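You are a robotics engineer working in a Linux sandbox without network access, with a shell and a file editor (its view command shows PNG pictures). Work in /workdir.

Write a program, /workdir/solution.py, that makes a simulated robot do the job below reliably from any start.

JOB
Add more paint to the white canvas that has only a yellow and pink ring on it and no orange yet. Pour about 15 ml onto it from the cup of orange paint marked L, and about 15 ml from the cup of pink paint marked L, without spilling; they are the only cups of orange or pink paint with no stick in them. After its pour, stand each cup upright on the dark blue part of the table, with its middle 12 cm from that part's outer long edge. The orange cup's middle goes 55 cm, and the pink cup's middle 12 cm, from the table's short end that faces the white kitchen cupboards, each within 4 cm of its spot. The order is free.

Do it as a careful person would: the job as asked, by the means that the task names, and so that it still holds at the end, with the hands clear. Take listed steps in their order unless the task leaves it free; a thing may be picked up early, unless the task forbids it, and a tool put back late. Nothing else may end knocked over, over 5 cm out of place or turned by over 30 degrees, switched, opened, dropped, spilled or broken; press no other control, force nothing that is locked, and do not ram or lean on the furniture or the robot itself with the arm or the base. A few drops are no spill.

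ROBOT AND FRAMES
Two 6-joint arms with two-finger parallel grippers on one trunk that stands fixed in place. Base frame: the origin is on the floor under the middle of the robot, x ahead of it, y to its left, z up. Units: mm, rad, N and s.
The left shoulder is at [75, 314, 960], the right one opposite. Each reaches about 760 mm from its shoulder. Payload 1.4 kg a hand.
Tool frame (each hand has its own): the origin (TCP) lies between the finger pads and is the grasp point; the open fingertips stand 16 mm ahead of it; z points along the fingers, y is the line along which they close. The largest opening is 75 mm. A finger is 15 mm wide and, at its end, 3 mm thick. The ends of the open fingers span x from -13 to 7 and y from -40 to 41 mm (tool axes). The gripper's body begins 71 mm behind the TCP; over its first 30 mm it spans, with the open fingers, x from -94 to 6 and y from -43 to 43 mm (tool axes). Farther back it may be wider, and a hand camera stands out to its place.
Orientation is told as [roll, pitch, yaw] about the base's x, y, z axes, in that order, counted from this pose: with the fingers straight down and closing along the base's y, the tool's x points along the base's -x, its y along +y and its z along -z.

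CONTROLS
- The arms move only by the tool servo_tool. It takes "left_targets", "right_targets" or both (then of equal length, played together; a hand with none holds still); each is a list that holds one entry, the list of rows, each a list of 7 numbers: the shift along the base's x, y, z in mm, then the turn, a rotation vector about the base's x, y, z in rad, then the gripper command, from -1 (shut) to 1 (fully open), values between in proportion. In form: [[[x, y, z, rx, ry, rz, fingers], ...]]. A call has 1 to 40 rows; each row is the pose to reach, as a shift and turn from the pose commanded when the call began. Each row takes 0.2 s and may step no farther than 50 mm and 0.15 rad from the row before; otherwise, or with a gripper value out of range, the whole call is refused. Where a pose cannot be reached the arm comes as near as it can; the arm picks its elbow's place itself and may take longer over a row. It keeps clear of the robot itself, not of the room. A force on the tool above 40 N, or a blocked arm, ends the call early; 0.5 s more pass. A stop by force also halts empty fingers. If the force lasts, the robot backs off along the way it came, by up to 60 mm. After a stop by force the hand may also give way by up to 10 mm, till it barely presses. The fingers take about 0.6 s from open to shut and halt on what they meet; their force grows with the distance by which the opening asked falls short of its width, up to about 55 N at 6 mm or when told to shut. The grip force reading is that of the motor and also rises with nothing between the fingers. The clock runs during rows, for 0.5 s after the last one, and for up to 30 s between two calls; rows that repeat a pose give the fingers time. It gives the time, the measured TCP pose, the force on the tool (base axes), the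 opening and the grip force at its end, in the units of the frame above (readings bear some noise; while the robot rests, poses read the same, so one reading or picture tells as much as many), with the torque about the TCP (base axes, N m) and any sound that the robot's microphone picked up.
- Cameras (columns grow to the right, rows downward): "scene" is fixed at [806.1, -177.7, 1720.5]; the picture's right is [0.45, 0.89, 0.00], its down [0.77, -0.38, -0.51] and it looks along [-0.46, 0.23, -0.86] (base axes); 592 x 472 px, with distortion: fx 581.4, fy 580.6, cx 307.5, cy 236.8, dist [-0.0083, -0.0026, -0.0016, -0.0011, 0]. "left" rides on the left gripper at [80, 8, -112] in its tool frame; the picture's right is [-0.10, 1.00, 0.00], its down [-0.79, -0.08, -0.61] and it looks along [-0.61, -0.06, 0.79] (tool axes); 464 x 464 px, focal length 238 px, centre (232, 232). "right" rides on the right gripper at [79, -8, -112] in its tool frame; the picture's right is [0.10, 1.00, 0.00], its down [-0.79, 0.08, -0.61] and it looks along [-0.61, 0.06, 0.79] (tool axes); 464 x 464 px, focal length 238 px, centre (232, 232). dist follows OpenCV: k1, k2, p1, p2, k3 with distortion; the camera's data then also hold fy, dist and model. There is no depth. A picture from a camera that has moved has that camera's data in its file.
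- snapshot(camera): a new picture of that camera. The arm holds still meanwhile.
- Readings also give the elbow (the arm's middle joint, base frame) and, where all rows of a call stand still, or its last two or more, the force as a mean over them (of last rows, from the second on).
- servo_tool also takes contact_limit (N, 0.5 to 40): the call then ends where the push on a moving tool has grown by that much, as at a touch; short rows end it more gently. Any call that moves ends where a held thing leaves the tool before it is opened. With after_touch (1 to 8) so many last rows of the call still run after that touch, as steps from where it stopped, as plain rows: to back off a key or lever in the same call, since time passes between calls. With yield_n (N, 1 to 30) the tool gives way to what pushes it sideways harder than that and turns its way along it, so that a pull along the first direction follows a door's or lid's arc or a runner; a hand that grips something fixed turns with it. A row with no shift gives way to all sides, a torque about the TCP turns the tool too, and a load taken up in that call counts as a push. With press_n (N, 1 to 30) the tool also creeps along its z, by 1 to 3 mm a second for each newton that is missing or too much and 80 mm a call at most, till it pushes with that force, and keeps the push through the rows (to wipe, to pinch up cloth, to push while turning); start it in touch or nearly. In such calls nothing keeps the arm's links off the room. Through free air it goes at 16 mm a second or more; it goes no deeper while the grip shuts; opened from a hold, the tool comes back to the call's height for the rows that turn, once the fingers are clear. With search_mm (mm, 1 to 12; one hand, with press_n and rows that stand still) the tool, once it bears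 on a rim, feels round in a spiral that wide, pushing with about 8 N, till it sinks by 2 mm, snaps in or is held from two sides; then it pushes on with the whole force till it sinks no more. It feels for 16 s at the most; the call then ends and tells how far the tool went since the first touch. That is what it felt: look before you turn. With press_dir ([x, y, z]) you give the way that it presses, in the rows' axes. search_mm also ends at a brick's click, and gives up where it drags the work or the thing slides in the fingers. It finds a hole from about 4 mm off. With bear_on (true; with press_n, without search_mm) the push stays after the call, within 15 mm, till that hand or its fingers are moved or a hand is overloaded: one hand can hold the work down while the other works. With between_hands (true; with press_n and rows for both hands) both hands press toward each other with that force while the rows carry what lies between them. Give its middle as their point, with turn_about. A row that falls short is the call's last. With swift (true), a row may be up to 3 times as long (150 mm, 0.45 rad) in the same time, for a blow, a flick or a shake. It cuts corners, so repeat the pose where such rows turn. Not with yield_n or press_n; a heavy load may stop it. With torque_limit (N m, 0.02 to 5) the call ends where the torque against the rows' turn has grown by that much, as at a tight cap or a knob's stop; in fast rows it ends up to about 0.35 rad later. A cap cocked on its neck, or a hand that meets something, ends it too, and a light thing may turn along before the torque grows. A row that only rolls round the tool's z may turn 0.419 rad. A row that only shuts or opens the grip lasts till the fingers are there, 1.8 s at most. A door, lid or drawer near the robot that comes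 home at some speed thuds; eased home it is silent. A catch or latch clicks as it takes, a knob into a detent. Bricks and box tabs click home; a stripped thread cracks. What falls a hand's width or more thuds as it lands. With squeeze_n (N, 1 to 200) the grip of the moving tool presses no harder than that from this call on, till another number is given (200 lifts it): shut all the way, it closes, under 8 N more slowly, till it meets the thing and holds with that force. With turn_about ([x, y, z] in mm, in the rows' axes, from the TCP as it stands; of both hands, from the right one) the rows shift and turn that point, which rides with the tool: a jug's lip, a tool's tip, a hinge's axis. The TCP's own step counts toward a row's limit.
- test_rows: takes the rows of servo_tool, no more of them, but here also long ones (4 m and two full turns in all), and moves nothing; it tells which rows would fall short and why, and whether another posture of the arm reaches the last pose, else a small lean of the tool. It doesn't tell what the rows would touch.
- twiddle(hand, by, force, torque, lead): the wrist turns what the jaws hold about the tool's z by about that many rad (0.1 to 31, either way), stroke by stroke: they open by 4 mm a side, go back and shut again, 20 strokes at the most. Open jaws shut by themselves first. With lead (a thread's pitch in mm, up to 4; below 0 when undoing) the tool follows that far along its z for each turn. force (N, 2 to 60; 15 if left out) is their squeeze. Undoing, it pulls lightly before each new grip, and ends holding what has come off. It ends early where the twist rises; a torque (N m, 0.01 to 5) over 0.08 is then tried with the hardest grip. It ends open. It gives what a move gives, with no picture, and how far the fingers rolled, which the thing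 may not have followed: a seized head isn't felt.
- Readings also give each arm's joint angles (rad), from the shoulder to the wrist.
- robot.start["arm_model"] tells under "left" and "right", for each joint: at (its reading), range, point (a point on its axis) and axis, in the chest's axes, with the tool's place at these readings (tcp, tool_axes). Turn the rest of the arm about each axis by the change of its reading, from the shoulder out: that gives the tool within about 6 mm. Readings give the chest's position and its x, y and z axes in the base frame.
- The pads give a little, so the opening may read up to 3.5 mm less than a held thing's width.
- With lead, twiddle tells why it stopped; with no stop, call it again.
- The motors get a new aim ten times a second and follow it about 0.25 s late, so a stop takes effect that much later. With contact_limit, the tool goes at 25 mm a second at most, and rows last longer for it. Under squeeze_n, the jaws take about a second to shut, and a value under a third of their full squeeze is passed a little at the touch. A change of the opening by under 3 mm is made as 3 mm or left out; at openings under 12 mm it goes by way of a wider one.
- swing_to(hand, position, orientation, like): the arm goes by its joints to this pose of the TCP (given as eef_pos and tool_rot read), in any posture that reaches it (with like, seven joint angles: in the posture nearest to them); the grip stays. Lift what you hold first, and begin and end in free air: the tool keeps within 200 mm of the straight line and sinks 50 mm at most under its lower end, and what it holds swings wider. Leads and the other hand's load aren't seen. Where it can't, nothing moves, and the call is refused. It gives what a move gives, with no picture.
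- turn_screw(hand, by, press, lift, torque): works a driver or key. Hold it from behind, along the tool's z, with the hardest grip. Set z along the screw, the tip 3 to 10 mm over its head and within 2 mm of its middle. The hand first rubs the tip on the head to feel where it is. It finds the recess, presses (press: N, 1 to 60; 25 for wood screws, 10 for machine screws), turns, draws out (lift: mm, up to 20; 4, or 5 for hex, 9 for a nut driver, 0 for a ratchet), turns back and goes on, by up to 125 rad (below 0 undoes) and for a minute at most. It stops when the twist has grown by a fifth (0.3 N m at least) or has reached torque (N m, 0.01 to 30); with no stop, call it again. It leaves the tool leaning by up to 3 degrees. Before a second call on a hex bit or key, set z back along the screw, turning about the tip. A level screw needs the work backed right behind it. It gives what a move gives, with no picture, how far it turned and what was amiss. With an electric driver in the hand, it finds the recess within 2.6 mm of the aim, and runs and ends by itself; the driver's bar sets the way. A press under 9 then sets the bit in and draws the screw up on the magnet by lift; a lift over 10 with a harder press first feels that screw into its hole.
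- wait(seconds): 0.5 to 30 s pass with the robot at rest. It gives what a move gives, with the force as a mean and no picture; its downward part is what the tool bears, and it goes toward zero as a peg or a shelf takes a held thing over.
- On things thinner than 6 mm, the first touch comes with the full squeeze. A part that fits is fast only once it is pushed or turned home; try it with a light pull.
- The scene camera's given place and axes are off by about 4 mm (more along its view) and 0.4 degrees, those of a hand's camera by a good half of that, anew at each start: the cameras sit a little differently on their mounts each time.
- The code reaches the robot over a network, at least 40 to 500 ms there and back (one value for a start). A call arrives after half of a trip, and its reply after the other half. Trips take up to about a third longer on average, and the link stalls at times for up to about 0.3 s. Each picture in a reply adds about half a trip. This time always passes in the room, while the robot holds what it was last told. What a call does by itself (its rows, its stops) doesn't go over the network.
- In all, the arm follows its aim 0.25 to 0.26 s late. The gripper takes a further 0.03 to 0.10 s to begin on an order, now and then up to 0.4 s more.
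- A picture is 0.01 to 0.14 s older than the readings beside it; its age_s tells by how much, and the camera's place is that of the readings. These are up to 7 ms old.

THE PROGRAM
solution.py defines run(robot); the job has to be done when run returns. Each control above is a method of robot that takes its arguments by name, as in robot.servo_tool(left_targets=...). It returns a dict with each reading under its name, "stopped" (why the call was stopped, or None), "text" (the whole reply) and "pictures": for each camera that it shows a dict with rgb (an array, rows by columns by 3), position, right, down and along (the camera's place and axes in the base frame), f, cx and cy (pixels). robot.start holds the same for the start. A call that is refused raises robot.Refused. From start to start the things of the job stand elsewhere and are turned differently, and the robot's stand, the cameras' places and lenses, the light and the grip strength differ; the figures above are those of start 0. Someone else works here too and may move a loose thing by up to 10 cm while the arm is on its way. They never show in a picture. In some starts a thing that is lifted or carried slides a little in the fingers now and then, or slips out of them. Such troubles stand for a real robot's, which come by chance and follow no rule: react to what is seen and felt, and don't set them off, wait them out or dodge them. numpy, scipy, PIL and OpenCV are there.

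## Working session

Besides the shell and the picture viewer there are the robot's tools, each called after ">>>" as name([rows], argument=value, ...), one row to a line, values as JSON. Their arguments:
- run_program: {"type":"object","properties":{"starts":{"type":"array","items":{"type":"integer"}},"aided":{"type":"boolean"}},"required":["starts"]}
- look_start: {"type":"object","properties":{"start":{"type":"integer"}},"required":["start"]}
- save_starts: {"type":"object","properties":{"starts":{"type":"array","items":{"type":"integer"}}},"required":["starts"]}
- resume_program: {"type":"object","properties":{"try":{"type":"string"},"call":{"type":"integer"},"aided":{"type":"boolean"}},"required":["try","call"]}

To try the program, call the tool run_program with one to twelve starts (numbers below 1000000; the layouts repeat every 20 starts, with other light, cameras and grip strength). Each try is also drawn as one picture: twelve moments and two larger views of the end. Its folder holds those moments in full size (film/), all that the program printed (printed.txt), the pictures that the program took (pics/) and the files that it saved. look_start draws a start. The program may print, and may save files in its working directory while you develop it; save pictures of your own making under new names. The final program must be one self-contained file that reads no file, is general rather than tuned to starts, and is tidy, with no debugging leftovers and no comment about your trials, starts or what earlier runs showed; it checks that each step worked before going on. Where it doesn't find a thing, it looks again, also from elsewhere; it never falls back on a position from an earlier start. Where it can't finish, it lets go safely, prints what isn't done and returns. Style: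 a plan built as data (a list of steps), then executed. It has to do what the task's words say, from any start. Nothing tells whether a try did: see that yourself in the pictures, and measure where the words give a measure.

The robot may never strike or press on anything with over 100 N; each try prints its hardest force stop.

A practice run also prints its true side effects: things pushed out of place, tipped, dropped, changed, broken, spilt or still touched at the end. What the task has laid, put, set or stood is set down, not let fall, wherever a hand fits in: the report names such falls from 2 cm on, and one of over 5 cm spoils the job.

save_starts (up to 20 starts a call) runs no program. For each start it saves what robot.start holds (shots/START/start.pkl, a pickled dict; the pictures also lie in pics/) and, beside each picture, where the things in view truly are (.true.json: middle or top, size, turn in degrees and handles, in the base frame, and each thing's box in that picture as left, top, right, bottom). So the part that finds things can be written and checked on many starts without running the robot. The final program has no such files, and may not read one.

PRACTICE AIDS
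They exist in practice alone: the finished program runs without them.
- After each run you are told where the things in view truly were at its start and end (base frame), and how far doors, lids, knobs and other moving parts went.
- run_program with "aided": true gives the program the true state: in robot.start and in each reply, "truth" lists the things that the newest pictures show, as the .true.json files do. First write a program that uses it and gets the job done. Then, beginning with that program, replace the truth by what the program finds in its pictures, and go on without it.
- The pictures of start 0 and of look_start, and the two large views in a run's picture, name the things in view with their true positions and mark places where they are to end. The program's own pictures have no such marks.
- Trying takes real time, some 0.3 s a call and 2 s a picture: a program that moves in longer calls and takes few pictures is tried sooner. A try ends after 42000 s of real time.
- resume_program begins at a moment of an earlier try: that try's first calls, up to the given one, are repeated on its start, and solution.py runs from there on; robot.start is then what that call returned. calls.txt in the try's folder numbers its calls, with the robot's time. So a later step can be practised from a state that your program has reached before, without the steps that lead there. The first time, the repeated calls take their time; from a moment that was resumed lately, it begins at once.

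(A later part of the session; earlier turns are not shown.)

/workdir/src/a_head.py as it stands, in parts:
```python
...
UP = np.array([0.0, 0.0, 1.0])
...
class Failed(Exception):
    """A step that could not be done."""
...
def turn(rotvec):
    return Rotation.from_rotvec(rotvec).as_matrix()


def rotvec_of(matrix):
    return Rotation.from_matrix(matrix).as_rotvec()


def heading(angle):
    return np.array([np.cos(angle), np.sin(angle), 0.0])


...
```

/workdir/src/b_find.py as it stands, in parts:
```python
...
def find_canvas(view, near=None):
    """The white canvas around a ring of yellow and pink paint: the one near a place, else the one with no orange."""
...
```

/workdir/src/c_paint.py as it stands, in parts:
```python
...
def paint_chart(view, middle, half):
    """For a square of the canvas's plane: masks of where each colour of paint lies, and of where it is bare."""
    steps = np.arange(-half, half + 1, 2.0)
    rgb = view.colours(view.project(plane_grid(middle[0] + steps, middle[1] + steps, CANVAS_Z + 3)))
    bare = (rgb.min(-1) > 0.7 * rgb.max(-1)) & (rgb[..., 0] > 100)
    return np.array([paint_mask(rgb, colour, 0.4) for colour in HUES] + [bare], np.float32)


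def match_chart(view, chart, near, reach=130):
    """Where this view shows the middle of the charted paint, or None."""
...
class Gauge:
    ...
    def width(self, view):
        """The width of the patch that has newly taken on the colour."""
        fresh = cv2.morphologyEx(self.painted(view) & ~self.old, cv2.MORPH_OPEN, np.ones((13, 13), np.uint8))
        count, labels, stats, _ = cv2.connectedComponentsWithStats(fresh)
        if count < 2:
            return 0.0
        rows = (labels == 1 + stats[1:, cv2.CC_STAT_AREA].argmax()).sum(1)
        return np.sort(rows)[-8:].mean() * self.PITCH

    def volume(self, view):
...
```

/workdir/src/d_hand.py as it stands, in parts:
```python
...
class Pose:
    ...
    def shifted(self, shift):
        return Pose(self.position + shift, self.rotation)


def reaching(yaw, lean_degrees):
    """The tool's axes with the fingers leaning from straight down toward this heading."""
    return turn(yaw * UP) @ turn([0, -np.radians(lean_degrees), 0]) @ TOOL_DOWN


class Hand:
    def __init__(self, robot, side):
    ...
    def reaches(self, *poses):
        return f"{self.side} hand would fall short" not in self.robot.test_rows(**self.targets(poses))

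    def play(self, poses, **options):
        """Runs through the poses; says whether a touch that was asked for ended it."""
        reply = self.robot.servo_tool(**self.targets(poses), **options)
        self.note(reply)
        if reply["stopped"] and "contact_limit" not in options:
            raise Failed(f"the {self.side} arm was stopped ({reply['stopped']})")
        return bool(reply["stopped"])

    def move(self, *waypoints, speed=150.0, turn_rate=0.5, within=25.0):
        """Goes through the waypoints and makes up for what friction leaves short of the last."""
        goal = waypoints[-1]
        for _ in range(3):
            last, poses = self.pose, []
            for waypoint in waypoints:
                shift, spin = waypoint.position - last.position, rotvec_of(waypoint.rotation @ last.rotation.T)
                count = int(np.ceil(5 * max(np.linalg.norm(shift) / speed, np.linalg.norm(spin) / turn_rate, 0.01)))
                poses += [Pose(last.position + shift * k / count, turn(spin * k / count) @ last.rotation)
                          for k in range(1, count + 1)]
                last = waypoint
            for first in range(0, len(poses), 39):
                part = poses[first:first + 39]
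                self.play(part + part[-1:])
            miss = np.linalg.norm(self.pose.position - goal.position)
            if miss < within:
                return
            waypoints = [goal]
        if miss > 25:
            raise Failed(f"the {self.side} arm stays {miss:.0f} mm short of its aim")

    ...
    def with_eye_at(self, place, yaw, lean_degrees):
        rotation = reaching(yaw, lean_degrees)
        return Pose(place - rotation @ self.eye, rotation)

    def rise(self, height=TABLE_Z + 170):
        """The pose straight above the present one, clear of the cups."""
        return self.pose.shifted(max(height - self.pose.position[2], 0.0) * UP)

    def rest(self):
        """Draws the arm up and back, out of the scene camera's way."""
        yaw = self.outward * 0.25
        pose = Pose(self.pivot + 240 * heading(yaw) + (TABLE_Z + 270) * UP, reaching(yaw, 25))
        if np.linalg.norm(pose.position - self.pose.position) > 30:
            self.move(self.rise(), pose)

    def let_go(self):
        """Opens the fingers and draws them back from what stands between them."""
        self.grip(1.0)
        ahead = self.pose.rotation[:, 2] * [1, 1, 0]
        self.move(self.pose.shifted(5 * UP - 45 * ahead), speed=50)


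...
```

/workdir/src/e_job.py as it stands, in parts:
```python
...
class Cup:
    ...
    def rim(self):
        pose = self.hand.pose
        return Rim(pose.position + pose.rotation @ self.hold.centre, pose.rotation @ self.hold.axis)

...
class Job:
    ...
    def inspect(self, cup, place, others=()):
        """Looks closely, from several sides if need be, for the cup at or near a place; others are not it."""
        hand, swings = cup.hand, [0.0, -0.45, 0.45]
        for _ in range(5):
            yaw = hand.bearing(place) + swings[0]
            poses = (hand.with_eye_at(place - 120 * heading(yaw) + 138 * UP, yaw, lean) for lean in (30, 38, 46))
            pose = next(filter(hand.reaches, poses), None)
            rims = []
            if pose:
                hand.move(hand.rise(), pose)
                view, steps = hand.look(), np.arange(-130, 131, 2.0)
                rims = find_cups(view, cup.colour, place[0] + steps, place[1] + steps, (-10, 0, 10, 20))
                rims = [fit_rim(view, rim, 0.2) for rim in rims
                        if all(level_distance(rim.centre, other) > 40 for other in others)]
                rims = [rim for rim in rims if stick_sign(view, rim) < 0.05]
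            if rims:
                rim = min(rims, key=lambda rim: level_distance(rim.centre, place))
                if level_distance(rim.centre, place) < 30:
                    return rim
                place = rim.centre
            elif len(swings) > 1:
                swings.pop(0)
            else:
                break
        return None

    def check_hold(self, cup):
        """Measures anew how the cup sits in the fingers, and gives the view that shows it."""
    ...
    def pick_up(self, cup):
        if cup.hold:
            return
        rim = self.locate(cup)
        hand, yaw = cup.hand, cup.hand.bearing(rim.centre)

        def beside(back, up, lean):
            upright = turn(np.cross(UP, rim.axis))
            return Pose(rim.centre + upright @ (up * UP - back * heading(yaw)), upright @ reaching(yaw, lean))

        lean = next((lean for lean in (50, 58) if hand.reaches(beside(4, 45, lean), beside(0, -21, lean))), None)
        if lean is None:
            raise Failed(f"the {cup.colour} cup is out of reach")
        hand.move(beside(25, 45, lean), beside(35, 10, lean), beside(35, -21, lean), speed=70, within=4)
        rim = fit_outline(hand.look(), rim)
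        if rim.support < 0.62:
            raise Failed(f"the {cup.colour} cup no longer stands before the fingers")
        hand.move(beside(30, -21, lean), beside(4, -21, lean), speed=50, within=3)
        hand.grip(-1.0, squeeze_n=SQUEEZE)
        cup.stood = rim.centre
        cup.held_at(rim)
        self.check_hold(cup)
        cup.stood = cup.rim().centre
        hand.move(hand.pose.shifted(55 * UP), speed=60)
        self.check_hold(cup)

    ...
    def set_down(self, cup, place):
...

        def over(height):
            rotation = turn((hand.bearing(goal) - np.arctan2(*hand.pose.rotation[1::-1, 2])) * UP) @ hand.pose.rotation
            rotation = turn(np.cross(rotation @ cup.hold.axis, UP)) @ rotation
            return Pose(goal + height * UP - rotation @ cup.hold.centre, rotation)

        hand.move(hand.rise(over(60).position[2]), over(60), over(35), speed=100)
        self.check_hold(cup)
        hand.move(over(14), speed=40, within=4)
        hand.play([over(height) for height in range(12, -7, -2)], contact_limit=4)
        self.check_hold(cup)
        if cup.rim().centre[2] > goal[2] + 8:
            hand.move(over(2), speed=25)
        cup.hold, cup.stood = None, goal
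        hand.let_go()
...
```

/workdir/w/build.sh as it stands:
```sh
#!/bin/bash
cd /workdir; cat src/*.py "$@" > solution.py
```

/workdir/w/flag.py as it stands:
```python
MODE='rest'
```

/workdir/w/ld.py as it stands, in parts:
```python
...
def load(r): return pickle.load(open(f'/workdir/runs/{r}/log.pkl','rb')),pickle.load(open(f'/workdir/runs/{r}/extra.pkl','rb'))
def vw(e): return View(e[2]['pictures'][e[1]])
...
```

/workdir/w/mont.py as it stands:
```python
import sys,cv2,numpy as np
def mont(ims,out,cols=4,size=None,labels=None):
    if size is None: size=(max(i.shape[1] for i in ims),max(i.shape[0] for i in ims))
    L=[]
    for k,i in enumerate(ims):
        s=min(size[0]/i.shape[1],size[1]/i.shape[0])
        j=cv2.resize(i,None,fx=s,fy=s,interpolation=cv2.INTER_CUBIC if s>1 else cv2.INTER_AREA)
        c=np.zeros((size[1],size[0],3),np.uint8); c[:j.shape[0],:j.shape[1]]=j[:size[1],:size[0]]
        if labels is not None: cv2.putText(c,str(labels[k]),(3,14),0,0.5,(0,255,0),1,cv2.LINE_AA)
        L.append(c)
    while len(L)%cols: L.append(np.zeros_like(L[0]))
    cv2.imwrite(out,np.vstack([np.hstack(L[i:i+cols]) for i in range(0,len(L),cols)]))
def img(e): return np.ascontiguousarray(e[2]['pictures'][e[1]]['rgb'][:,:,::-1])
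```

View /workdir/w/o.png

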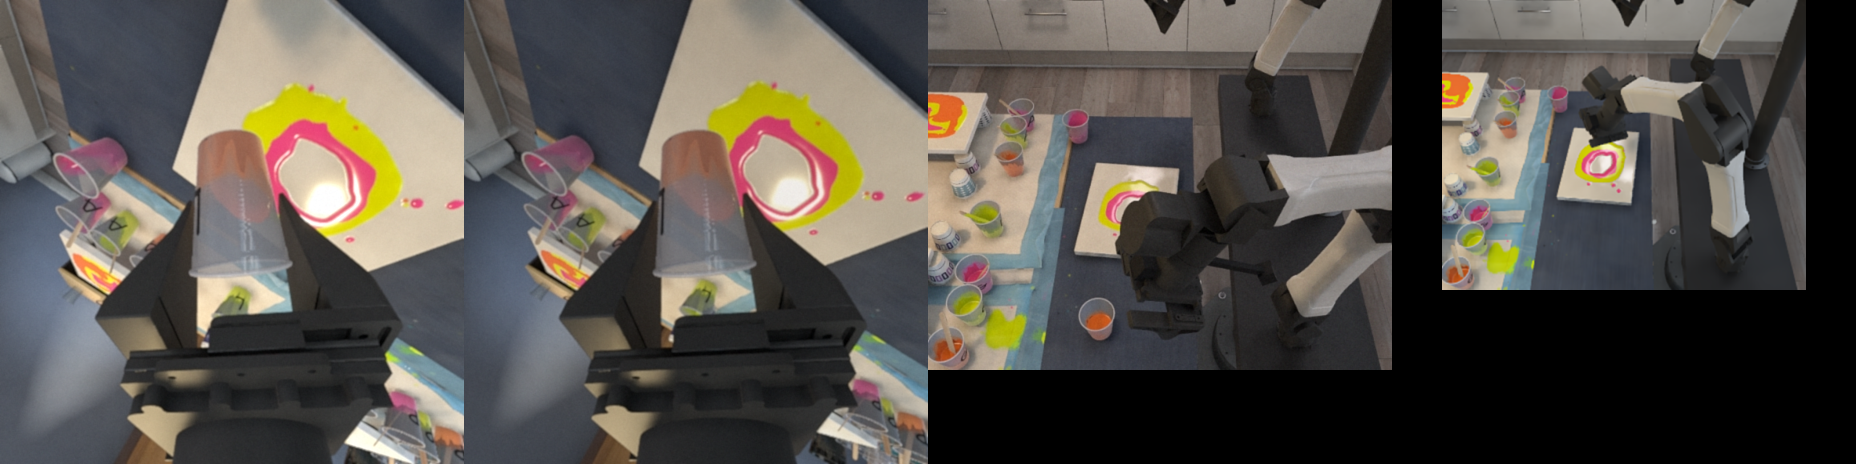

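```bash
cd /workdir; cat > w/t33.py <<'E'
from ld import *
L,(X,M)=load('013_start13')
print([(e[0],e[1]) for e in L[:8]])
ims=[]
def show(ch): 
    c=np.zeros(ch.shape[1:]+(3,),np.uint8)
    for m,k in zip(ch,[(255,0,255),(0,128,255),(0,255,255),(200,200,200)]): c[m>0]=k
    return c
for e in L[:6]:
    if e[1]=='scene' or 'survey' in e[0]:
        V=vw(e); C=find_canvas(V); print(e[0],V.position,C and C.centre)
        ims.append(img(e))
        if C: ch=paint_chart(V,C.centre,100); ims.append(show(ch)); C0=C
e=[e for e in L if 'take_aim' in e[0]][0]; V=vw(e)
ims.append(show(paint_chart(V,C0.centre,230)))
mont(ims,'o.png',5,(380,380))
print(match_chart(V,ch,C0.centre))
E
cd w; python t33.py
```

```text
[(' survey/outlooks', 'scene'), ('orange pick_up/locate/outlooks', 'scene'), ('orange pick_up/locate/inspect', 'left'), ('orange pick_up/locate/inspect', 'left'), ('orange pick_up', 'left'), ('orange pick_up/check_hold', 'left'), ('orange pick_up/check_hold', 'left'), ('orange pour/pour/take_aim/check_hold', 'left')]
 survey/outlooks [ 280.1  685.4 1735.7] [373.5  -6.  817.5]
orange pick_up/locate/outlooks [ 280.1  685.4 1735.7] [375.   -6.  817.5]
None
```

View /workdir/w/o.png

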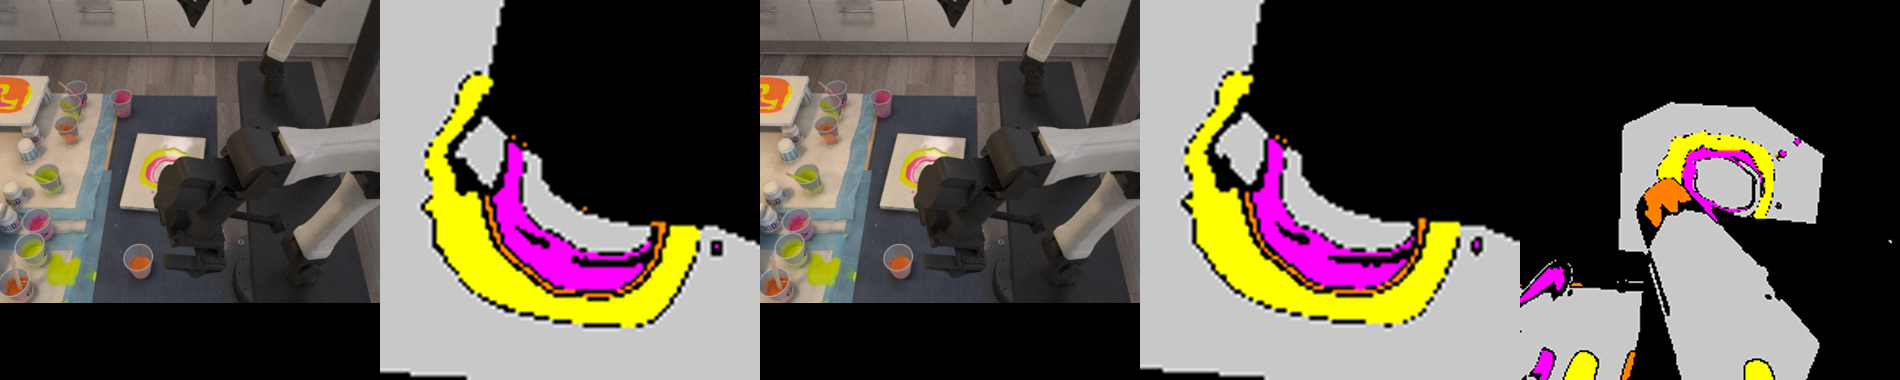

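```bash
cd /workdir; ls shots | tr '\n' ' '; cat > w/t34.py <<'E'
from ld import *
import os
ims=[];lab=[]
for s in sorted(map(int,os.listdir('/workdir/shots'))):
    S=pickle.load(open(f'/workdir/shots/{s}/start.pkl','rb')); p=S['pictures']['scene']
    print(s,np.array(p['position']).round(),'L',np.array(S['left_eef_pos']).round(),'R',np.array(S['right_eef_pos']).round(), np.array(S['arm_model']['left']['point'][0]).round(),np.array(S['arm_model']['right']['point'][0]).round())
    if s<20: ims.append(np.ascontiguousarray(p['rgb'][:,:,::-1])); lab.append(s)
mont(ims,'o.png',5,(380,303),lab)
print(S['arm_model']['left'])
E
cd w; python t34.py | cut -c1-900 | (head -20; tail -1)
```

```text
0 1 10 11 12 13 14 15 16 17 18 19 2 3 4 5 6 7 8 9 0 [ 806. -178. 1720.] L [296. 569. 888.] R [ 397. -301.  885.] [ 60. 300. -41.] [  60. -300.  -41.]
1 [1001.  157. 1455.] L [394. 299. 889.] R [ 398. -303.  885.] [ 60. 300. -41.] [  60. -300.  -41.]
2 [ 869. -269. 1580.] L [399. 299. 885.] R [ 397. -298.  884.] [ 60. 300. -41.] [  60. -300.  -41.]
3 [ 720.  572. 1748.] L [329. 534. 888.] R [ 399. -297.  884.] [ 60. 300. -41.] [  60. -300.  -41.]
4 [1086.  156. 1442.] L [319. 547. 888.] R [ 397. -300.  884.] [ 60. 300. -41.] [  60. -300.  -41.]
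5 [1128.  319. 1553.] L [329. 534. 888.] R [ 399. -298.  884.] [ 60. 300. -41.] [  60. -300.  -41.]
6 [ 938.  709. 1453.] L [328. 536. 886.] R [ 397. -298.  884.] [ 60. 300. -41.] [  60. -300.  -41.]
7 [ 583.  685. 1656.] L [294. 568. 888.] R [ 398. -303.  884.] [ 60. 300. -41.] [  60. -300.  -41.]
8 [ 838. -229. 1640.] L [298. 564. 888.] R [ 397. -301.  885.] [ 60. 300. -41.] [  60. -300.  -41.]
9 [ 951.  111. 1579.] L [398. 300. 885.] R [ 397. -300.  884.] [ 60. 300. -41.] [  60. -300.  -41.]
10 [ 531.  903. 1456.] L [293. 573. 888.] R [ 397. -302.  884.] [ 60. 300. -41.] [  60. -300.  -41.]
11 [ 899. -396. 1517.] L [397. 299. 885.] R [ 394. -300.  884.] [ 60. 300. -41.] [  60. -300.  -41.]
12 [1037. -118. 1502.] L [290. 568. 892.] R [ 399. -301.  885.] [ 60. 300. -41.] [  60. -300.  -41.]
13 [ 280.  685. 1736.] L [325. 537. 889.] R [ 398. -300.  884.] [ 60. 300. -41.] [  60. -300.  -41.]
14 [ 615.  556. 1704.] L [320. 548. 888.] R [ 397. -297.  884.] [ 60. 300. -41.] [  60. -300.  -41.]
15 [1014.  745. 1825.] L [290. 569. 887.] R [ 397. -301.  885.] [ 60. 300. -41.] [  60. -300.  -41.]
16 [ 960. -313. 1438.] L [398. 299. 886.] R [ 398. -299.  885.] [ 60. 300. -41.] [  60. -300.  -41.]
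17 [1138.  168. 1896.] L [394. 301. 890.] R [ 398. -300.  885.] [ 60. 300. -41.] [  60. -300.  -41.]
18 [ 866. -284. 1591.] L [397. 301. 885.] R [ 397. -298.  884.] [ 60. 300. -41.] [  60. -300.  -41.]
19 [1124.  403. 1436.] L [299. 563. 888.] R [ 398. -299.  885.] [ 60. 300. -41.] [  60. -300.  -41.]
```

View /workdir/w/o.png

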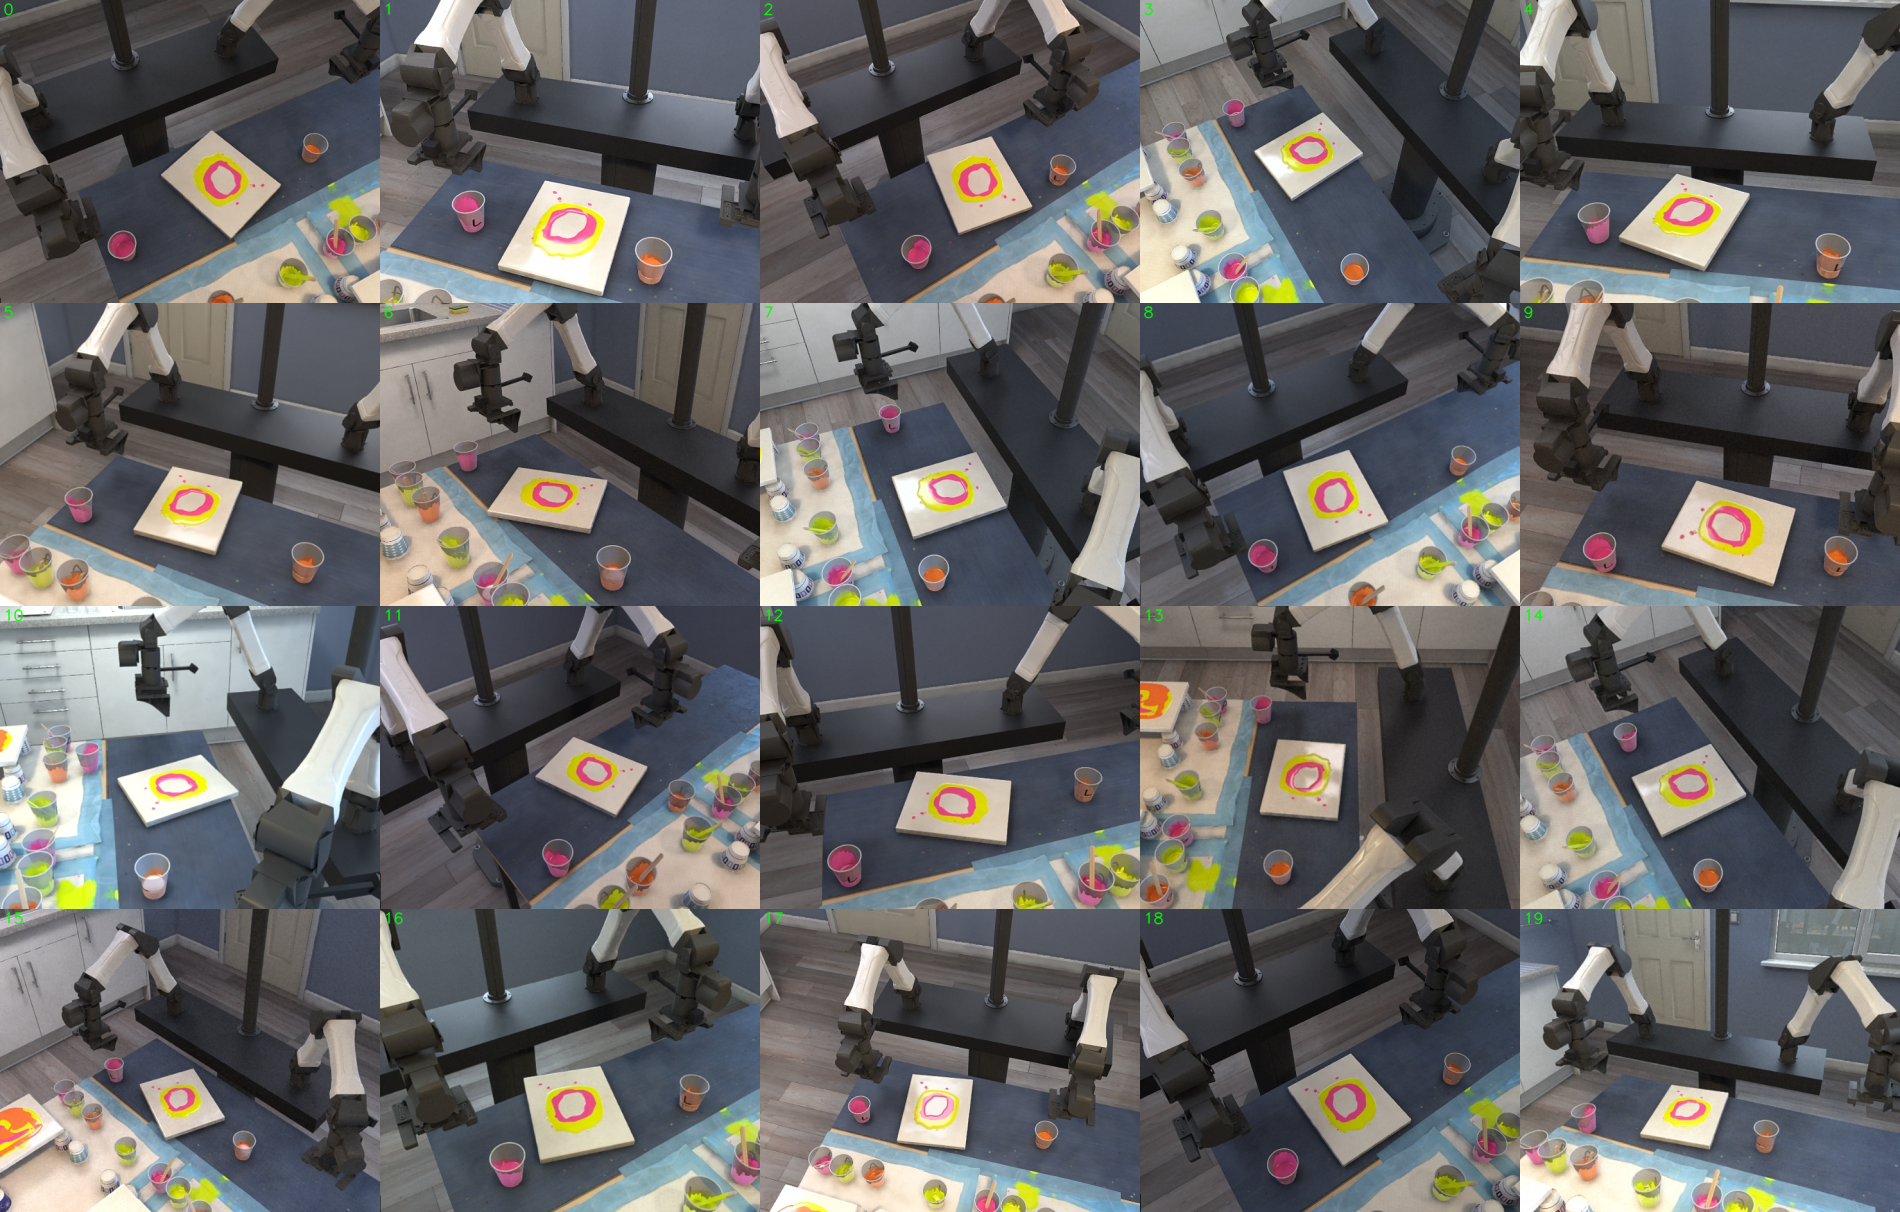

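```bash
cd /workdir; python - <<'E'
import re
def sub(f,a,b):
    s=open(f).read(); assert s.count(a)==1,(f,a,s.count(a)); open(f,'w').write(s.replace(a,b))
d='src/d_hand.py'; e='src/e_job.py'; c='src/c_paint.py'
sub(d,'''    def move(self, *waypoints''','''    def arc(self, start, end, speed, turn_rate):
        """A pose for each row of the way between two poses, going round the shoulder."""
        ends = [(self.radius(p), self.bearing(p), p[2]) for p in (start.position, end.position)]
        spin = rotvec_of(end.rotation @ start.rotation.T)
        seconds = max(np.linalg.norm(end.position - start.position) / speed, np.linalg.norm(spin) / turn_rate, 0.01)
        count = int(np.ceil(seconds / 0.2))
        return [Pose(self.pivot + radius * heading(bearing) + z * UP, turn(spin * k / count) @ start.rotation)
                for k, (radius, bearing, z) in enumerate(np.linspace(*ends, count + 1))][1:]

    def move(self, *waypoints''')
sub(d,'''            last, poses = self.pose, []
            for waypoint in waypoints:
                shift, spin = waypoint.position - last.position, rotvec_of(waypoint.rotation @ last.rotation.T)
                count = int(np.ceil(5 * max(np.linalg.norm(shift) / speed, np.linalg.norm(spin) / turn_rate, 0.01)))
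                poses += [Pose(last.position + shift * k / count, turn(spin * k / count) @ last.rotation)
                          for k in range(1, count + 1)]
                last = waypoint
''','''            poses = [pose for start, end in zip([self.pose, *waypoints], waypoints)
                     for pose in self.arc(start, end, speed, turn_rate)]
''')
sub(d,'''        """Draws the arm up and back, out of the scene camera's way."""
        yaw = self.outward * 0.25
        pose = Pose(self.pivot + 240 * heading(yaw)''','''        """Draws the arm up and aside, out of the scene camera's way."""
        yaw = self.outward * 1.1
        pose = Pose(self.pivot + 270 * heading(yaw)''')
sub(d,'''        ahead = self.pose.rotation[:, 2] * [1, 1, 0]
        self.move(self.pose.shifted(5 * UP - 45 * ahead), speed=50)
''','''        self.move(self.pose.drawn_back(35).shifted(5 * UP), speed=50)
''')
sub(d,'''        return Pose(self.position + shift, self.rotation)
''','''        return Pose(self.position + shift, self.rotation)

    def yaw(self):
        """The heading of the fingers."""
        return np.arctan2(self.rotation[1, 1], self.rotation[0, 1]) - np.pi / 2

    def drawn_back(self, distance):
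        return self.shifted(-distance * heading(self.yaw()))
''')
sub(d,'''    def play(self, poses''','''    def approaches(self, point):
        """Headings along which the fingers may come to a point: straight out, then more and more from outside."""
        return self.bearing(point) - self.outward * np.array([0.0, 0.5, 0.9, 1.2])

    def has_room(self, grasp):
        """Whether the hand gets down to a grasp and back from it, with some room to spare."""
        low, back = grasp.shifted(-12 * UP), grasp.drawn_back(55)
        return self.reaches(grasp.shifted(60 * UP), low, back.shifted(-12 * UP), back.shifted(80 * UP))

    def play(self, poses''')
sub(e,'''            poses = (hand.with_eye_at(place - 120 * heading(yaw) + 138 * UP, yaw, lean) for lean in (30, 38, 46))
''','''            poses = (hand.with_eye_at(place - back * heading(yaw) + up * UP, yaw, lean)
                     for back, up, lean in ((120, 138, 30), (160, 128, 36), (200, 120, 42), (80, 150, 20)))
''')
sub(e,'''        hand, yaw = cup.hand, cup.hand.bearing(rim.centre)

        def beside(back, up, lean):
            upright = turn(np.cross(UP, rim.axis))
            return Pose(rim.centre + upright @ (up * UP - back * heading(yaw)), upright @ reaching(yaw, lean))

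        lean = next((lean for lean in (50, 58) if hand.reaches(beside(4, 45, lean), beside(0, -21, lean))), None)
        if lean is None:
            raise Failed(f"the {cup.colour} cup is out of reach")
        hand.move(beside(25, 45, lean), beside(35, 10, lean), beside(35, -21, lean), speed=70, within=4)
''','''        hand = cup.hand

        def grasp(yaw, lean):
            upright = turn(np.cross(UP, rim.axis))
            return Pose(rim.centre - upright @ (21 * UP + 4 * heading(yaw)), upright @ reaching(yaw, lean))

        ways = [(yaw, lean) for lean in (50, 58) for yaw in hand.approaches(rim.centre)]
        way = next((way for way in ways if hand.has_room(grasp(*way))), None)
        if way is None:
            raise Failed(f"the {cup.colour} cup is out of reach")
        ready = grasp(*way).drawn_back(31)
        hand.move(ready.shifted(70 * UP), ready, speed=70, within=4)
''')
sub(e,'''        hand.move(beside(30, -21, lean), beside(4, -21, lean), speed=50, within=3)
''','''        hand.move(grasp(*way).drawn_back(26), grasp(*way), speed=50, within=3)
''')
sub(e,'''        def over(height):
            rotation = turn((hand.bearing(goal) - np.arctan2(*hand.pose.rotation[1::-1, 2])) * UP) @ hand.pose.rotation
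            rotation = turn(np.cross(rotation @ cup.hold.axis, UP)) @ rotation
            return Pose(goal + height * UP - rotation @ cup.hold.centre, rotation)

        hand.move(hand.rise(over(60).position[2]), over(60), over(35), speed=100)
        self.check_hold(cup)
        hand.move(over(14), speed=40, within=4)
        hand.play([over(height) for height in range(12, -7, -2)], contact_limit=4)
        self.check_hold(cup)
        if cup.rim().centre[2] > goal[2] + 8:
            hand.move(over(2), speed=25)
''','''        def over(yaw, height):
            rotation = turn((yaw - hand.pose.yaw()) * UP) @ hand.pose.rotation
            rotation = turn(np.cross(rotation @ cup.hold.axis, UP)) @ rotation
            return Pose(goal + height * UP - rotation @ cup.hold.centre, rotation)

        yaw = next((yaw for yaw in hand.approaches(goal) if hand.has_room(over(yaw, 0))), None)
        if yaw is None:
            raise Failed("the place is out of reach")
        hand.move(hand.rise(over(yaw, 90).position[2]), over(yaw, 90), over(yaw, 35), speed=100)
        self.check_hold(cup)
        hand.move(over(yaw, 14), speed=40, within=4)
        hand.play([over(yaw, height) for height in range(12, -7, -2)], contact_limit=4)
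        self.check_hold(cup)
        if cup.rim().centre[2] > goal[2] + 8:
            hand.move(over(yaw, 2), speed=25)
''')
sub(c,'''        return np.sort(rows)[-8:].mean() * self.PITCH
''','''        width = np.sort(rows)[-8:].mean() * self.PITCH
        return width if width > 14 else 0.0
''')
E
cat > w/t35.py <<'E'
from ld import *
for yaw,lean in ((0.3,50),(-1.2,30),(1.1,25)): print(yaw,Pose(np.zeros(3),reaching(yaw,lean)).yaw())
# set-down statistics
for r in sorted(glob.glob('/workdir/runs/01[23]*')):
    r=r.split('/')[-1]; L,(X,M)=load(r)
    for col,side in (('orange','left'),('pink','right')):
        pk=[m for t,m in M if t==col+' pick_up']; sd=[m for t,m in M if t==col+' stand/set_down']
        if not sd: continue
        g=[m for m in pk if m[side+'_width']<70][0]
        sd=[m for m in sd if m[side+'_width']<70]
        print(r,col,'grasp z %.1f'%g[side+'_eef_pos'][2],[(round(m[side+'_eef_pos'][2]-g[side+'_eef_pos'][2],1),round(m[side+'_wrist_force'][2]),'S' if m['stopped'] else '') for m in sd[-3:]])
E
cd w; python t35.py
```

```text
0.3 0.30000000000000004
-1.2 -1.2
1.1 1.1
012_start12 orange grasp z 831.9 [(32.6, 1, ''), (10.0, 2, ''), (-4.9, -2, 'S')]
012_start12 pink grasp z 856.6 [(42.1, 3, ''), (14.3, 2, ''), (0.1, 4, '')]
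012_start8 orange grasp z 844.9 [(40.0, 2, ''), (13.3, 2, ''), (-0.6, -1, 'S')]
012_start8 pink grasp z 840.0 [(39.8, 3, ''), (14.4, 3, ''), (-0.3, 5, '')]
013_start10 orange grasp z 860.4 [(42.0, 2, ''), (15.5, 2, ''), (-0.8, 3, '')]
013_start11 pink grasp z 838.6 [(42.2, 2, ''), (12.8, 3, ''), (0.2, -2, 'S')]
013_start13 orange grasp z 829.7 [(41.2, 0, ''), (13.4, 2, ''), (-1.2, 4, '')]
013_start13 pink grasp z 844.2 [(39.3, 0, ''), (14.6, 3, ''), (-2.4, 3, '')]
013_start14 orange grasp z 863.2 [(40.2, 2, ''), (15.1, 2, ''), (1.5, -2, 'S')]
013_start14 pink grasp z 846.6 [(39.3, 2, ''), (14.2, 2, ''), (-0.4, -3, 'S')]
013_start15 orange grasp z 844.5 [(18.6, 3, ''), (18.6, 3, ''), (18.5, 3, '')]
013_start16 orange grasp z 855.7 [(45.8, 1, ''), (14.4, 2, ''), (-0.2, 0, 'S')]
013_start16 pink grasp z 860.9 [(44.9, 2, ''), (15.1, 4, ''), (-0.3, 3, '')]
013_start17 orange grasp z 834.8 [(38.5, 2, ''), (13.5, 3, ''), (-1.2, 4, '')]
013_start17 pink grasp z 848.7 [(40.6, 3, ''), (13.2, 3, ''), (7.2, -1, 'S')]
013_start18 orange grasp z 843.7 [(41.9, 3, ''), (14.4, 2, ''), (-0.6, 0, 'S')]
013_start18 pink grasp z 848.9 [(42.7, 2, ''), (13.3, 2, ''), (-1.2, 0, 'S')]
013_start19 orange grasp z 843.9 [(41.1, 2, ''), (13.7, 3, ''), (-0.2, -1, 'S')]
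013_start19 pink grasp z 855.5 [(43.3, 1, ''), (14.3, 2, ''), (0.5, 0, 'S')]
013_start9 orange grasp z 845.8 [(12.1, 1, ''), (9.1, -1, 'S'), (4.9, 3, '')]
013_start9 pink grasp z 846.6 [(39.6, 2, ''), (14.5, 2, ''), (0.4, 0, 'S')]
```

```bash
cd /workdir; sed -i 's/range(12, -7, -2)/range(12, -15, -2)/' src/e_job.py; echo "MODE='total'" > w/flag.py; w/build.sh w/lab5.py w/flag.py; python -c "import solution"
```

```text
(no output)
```

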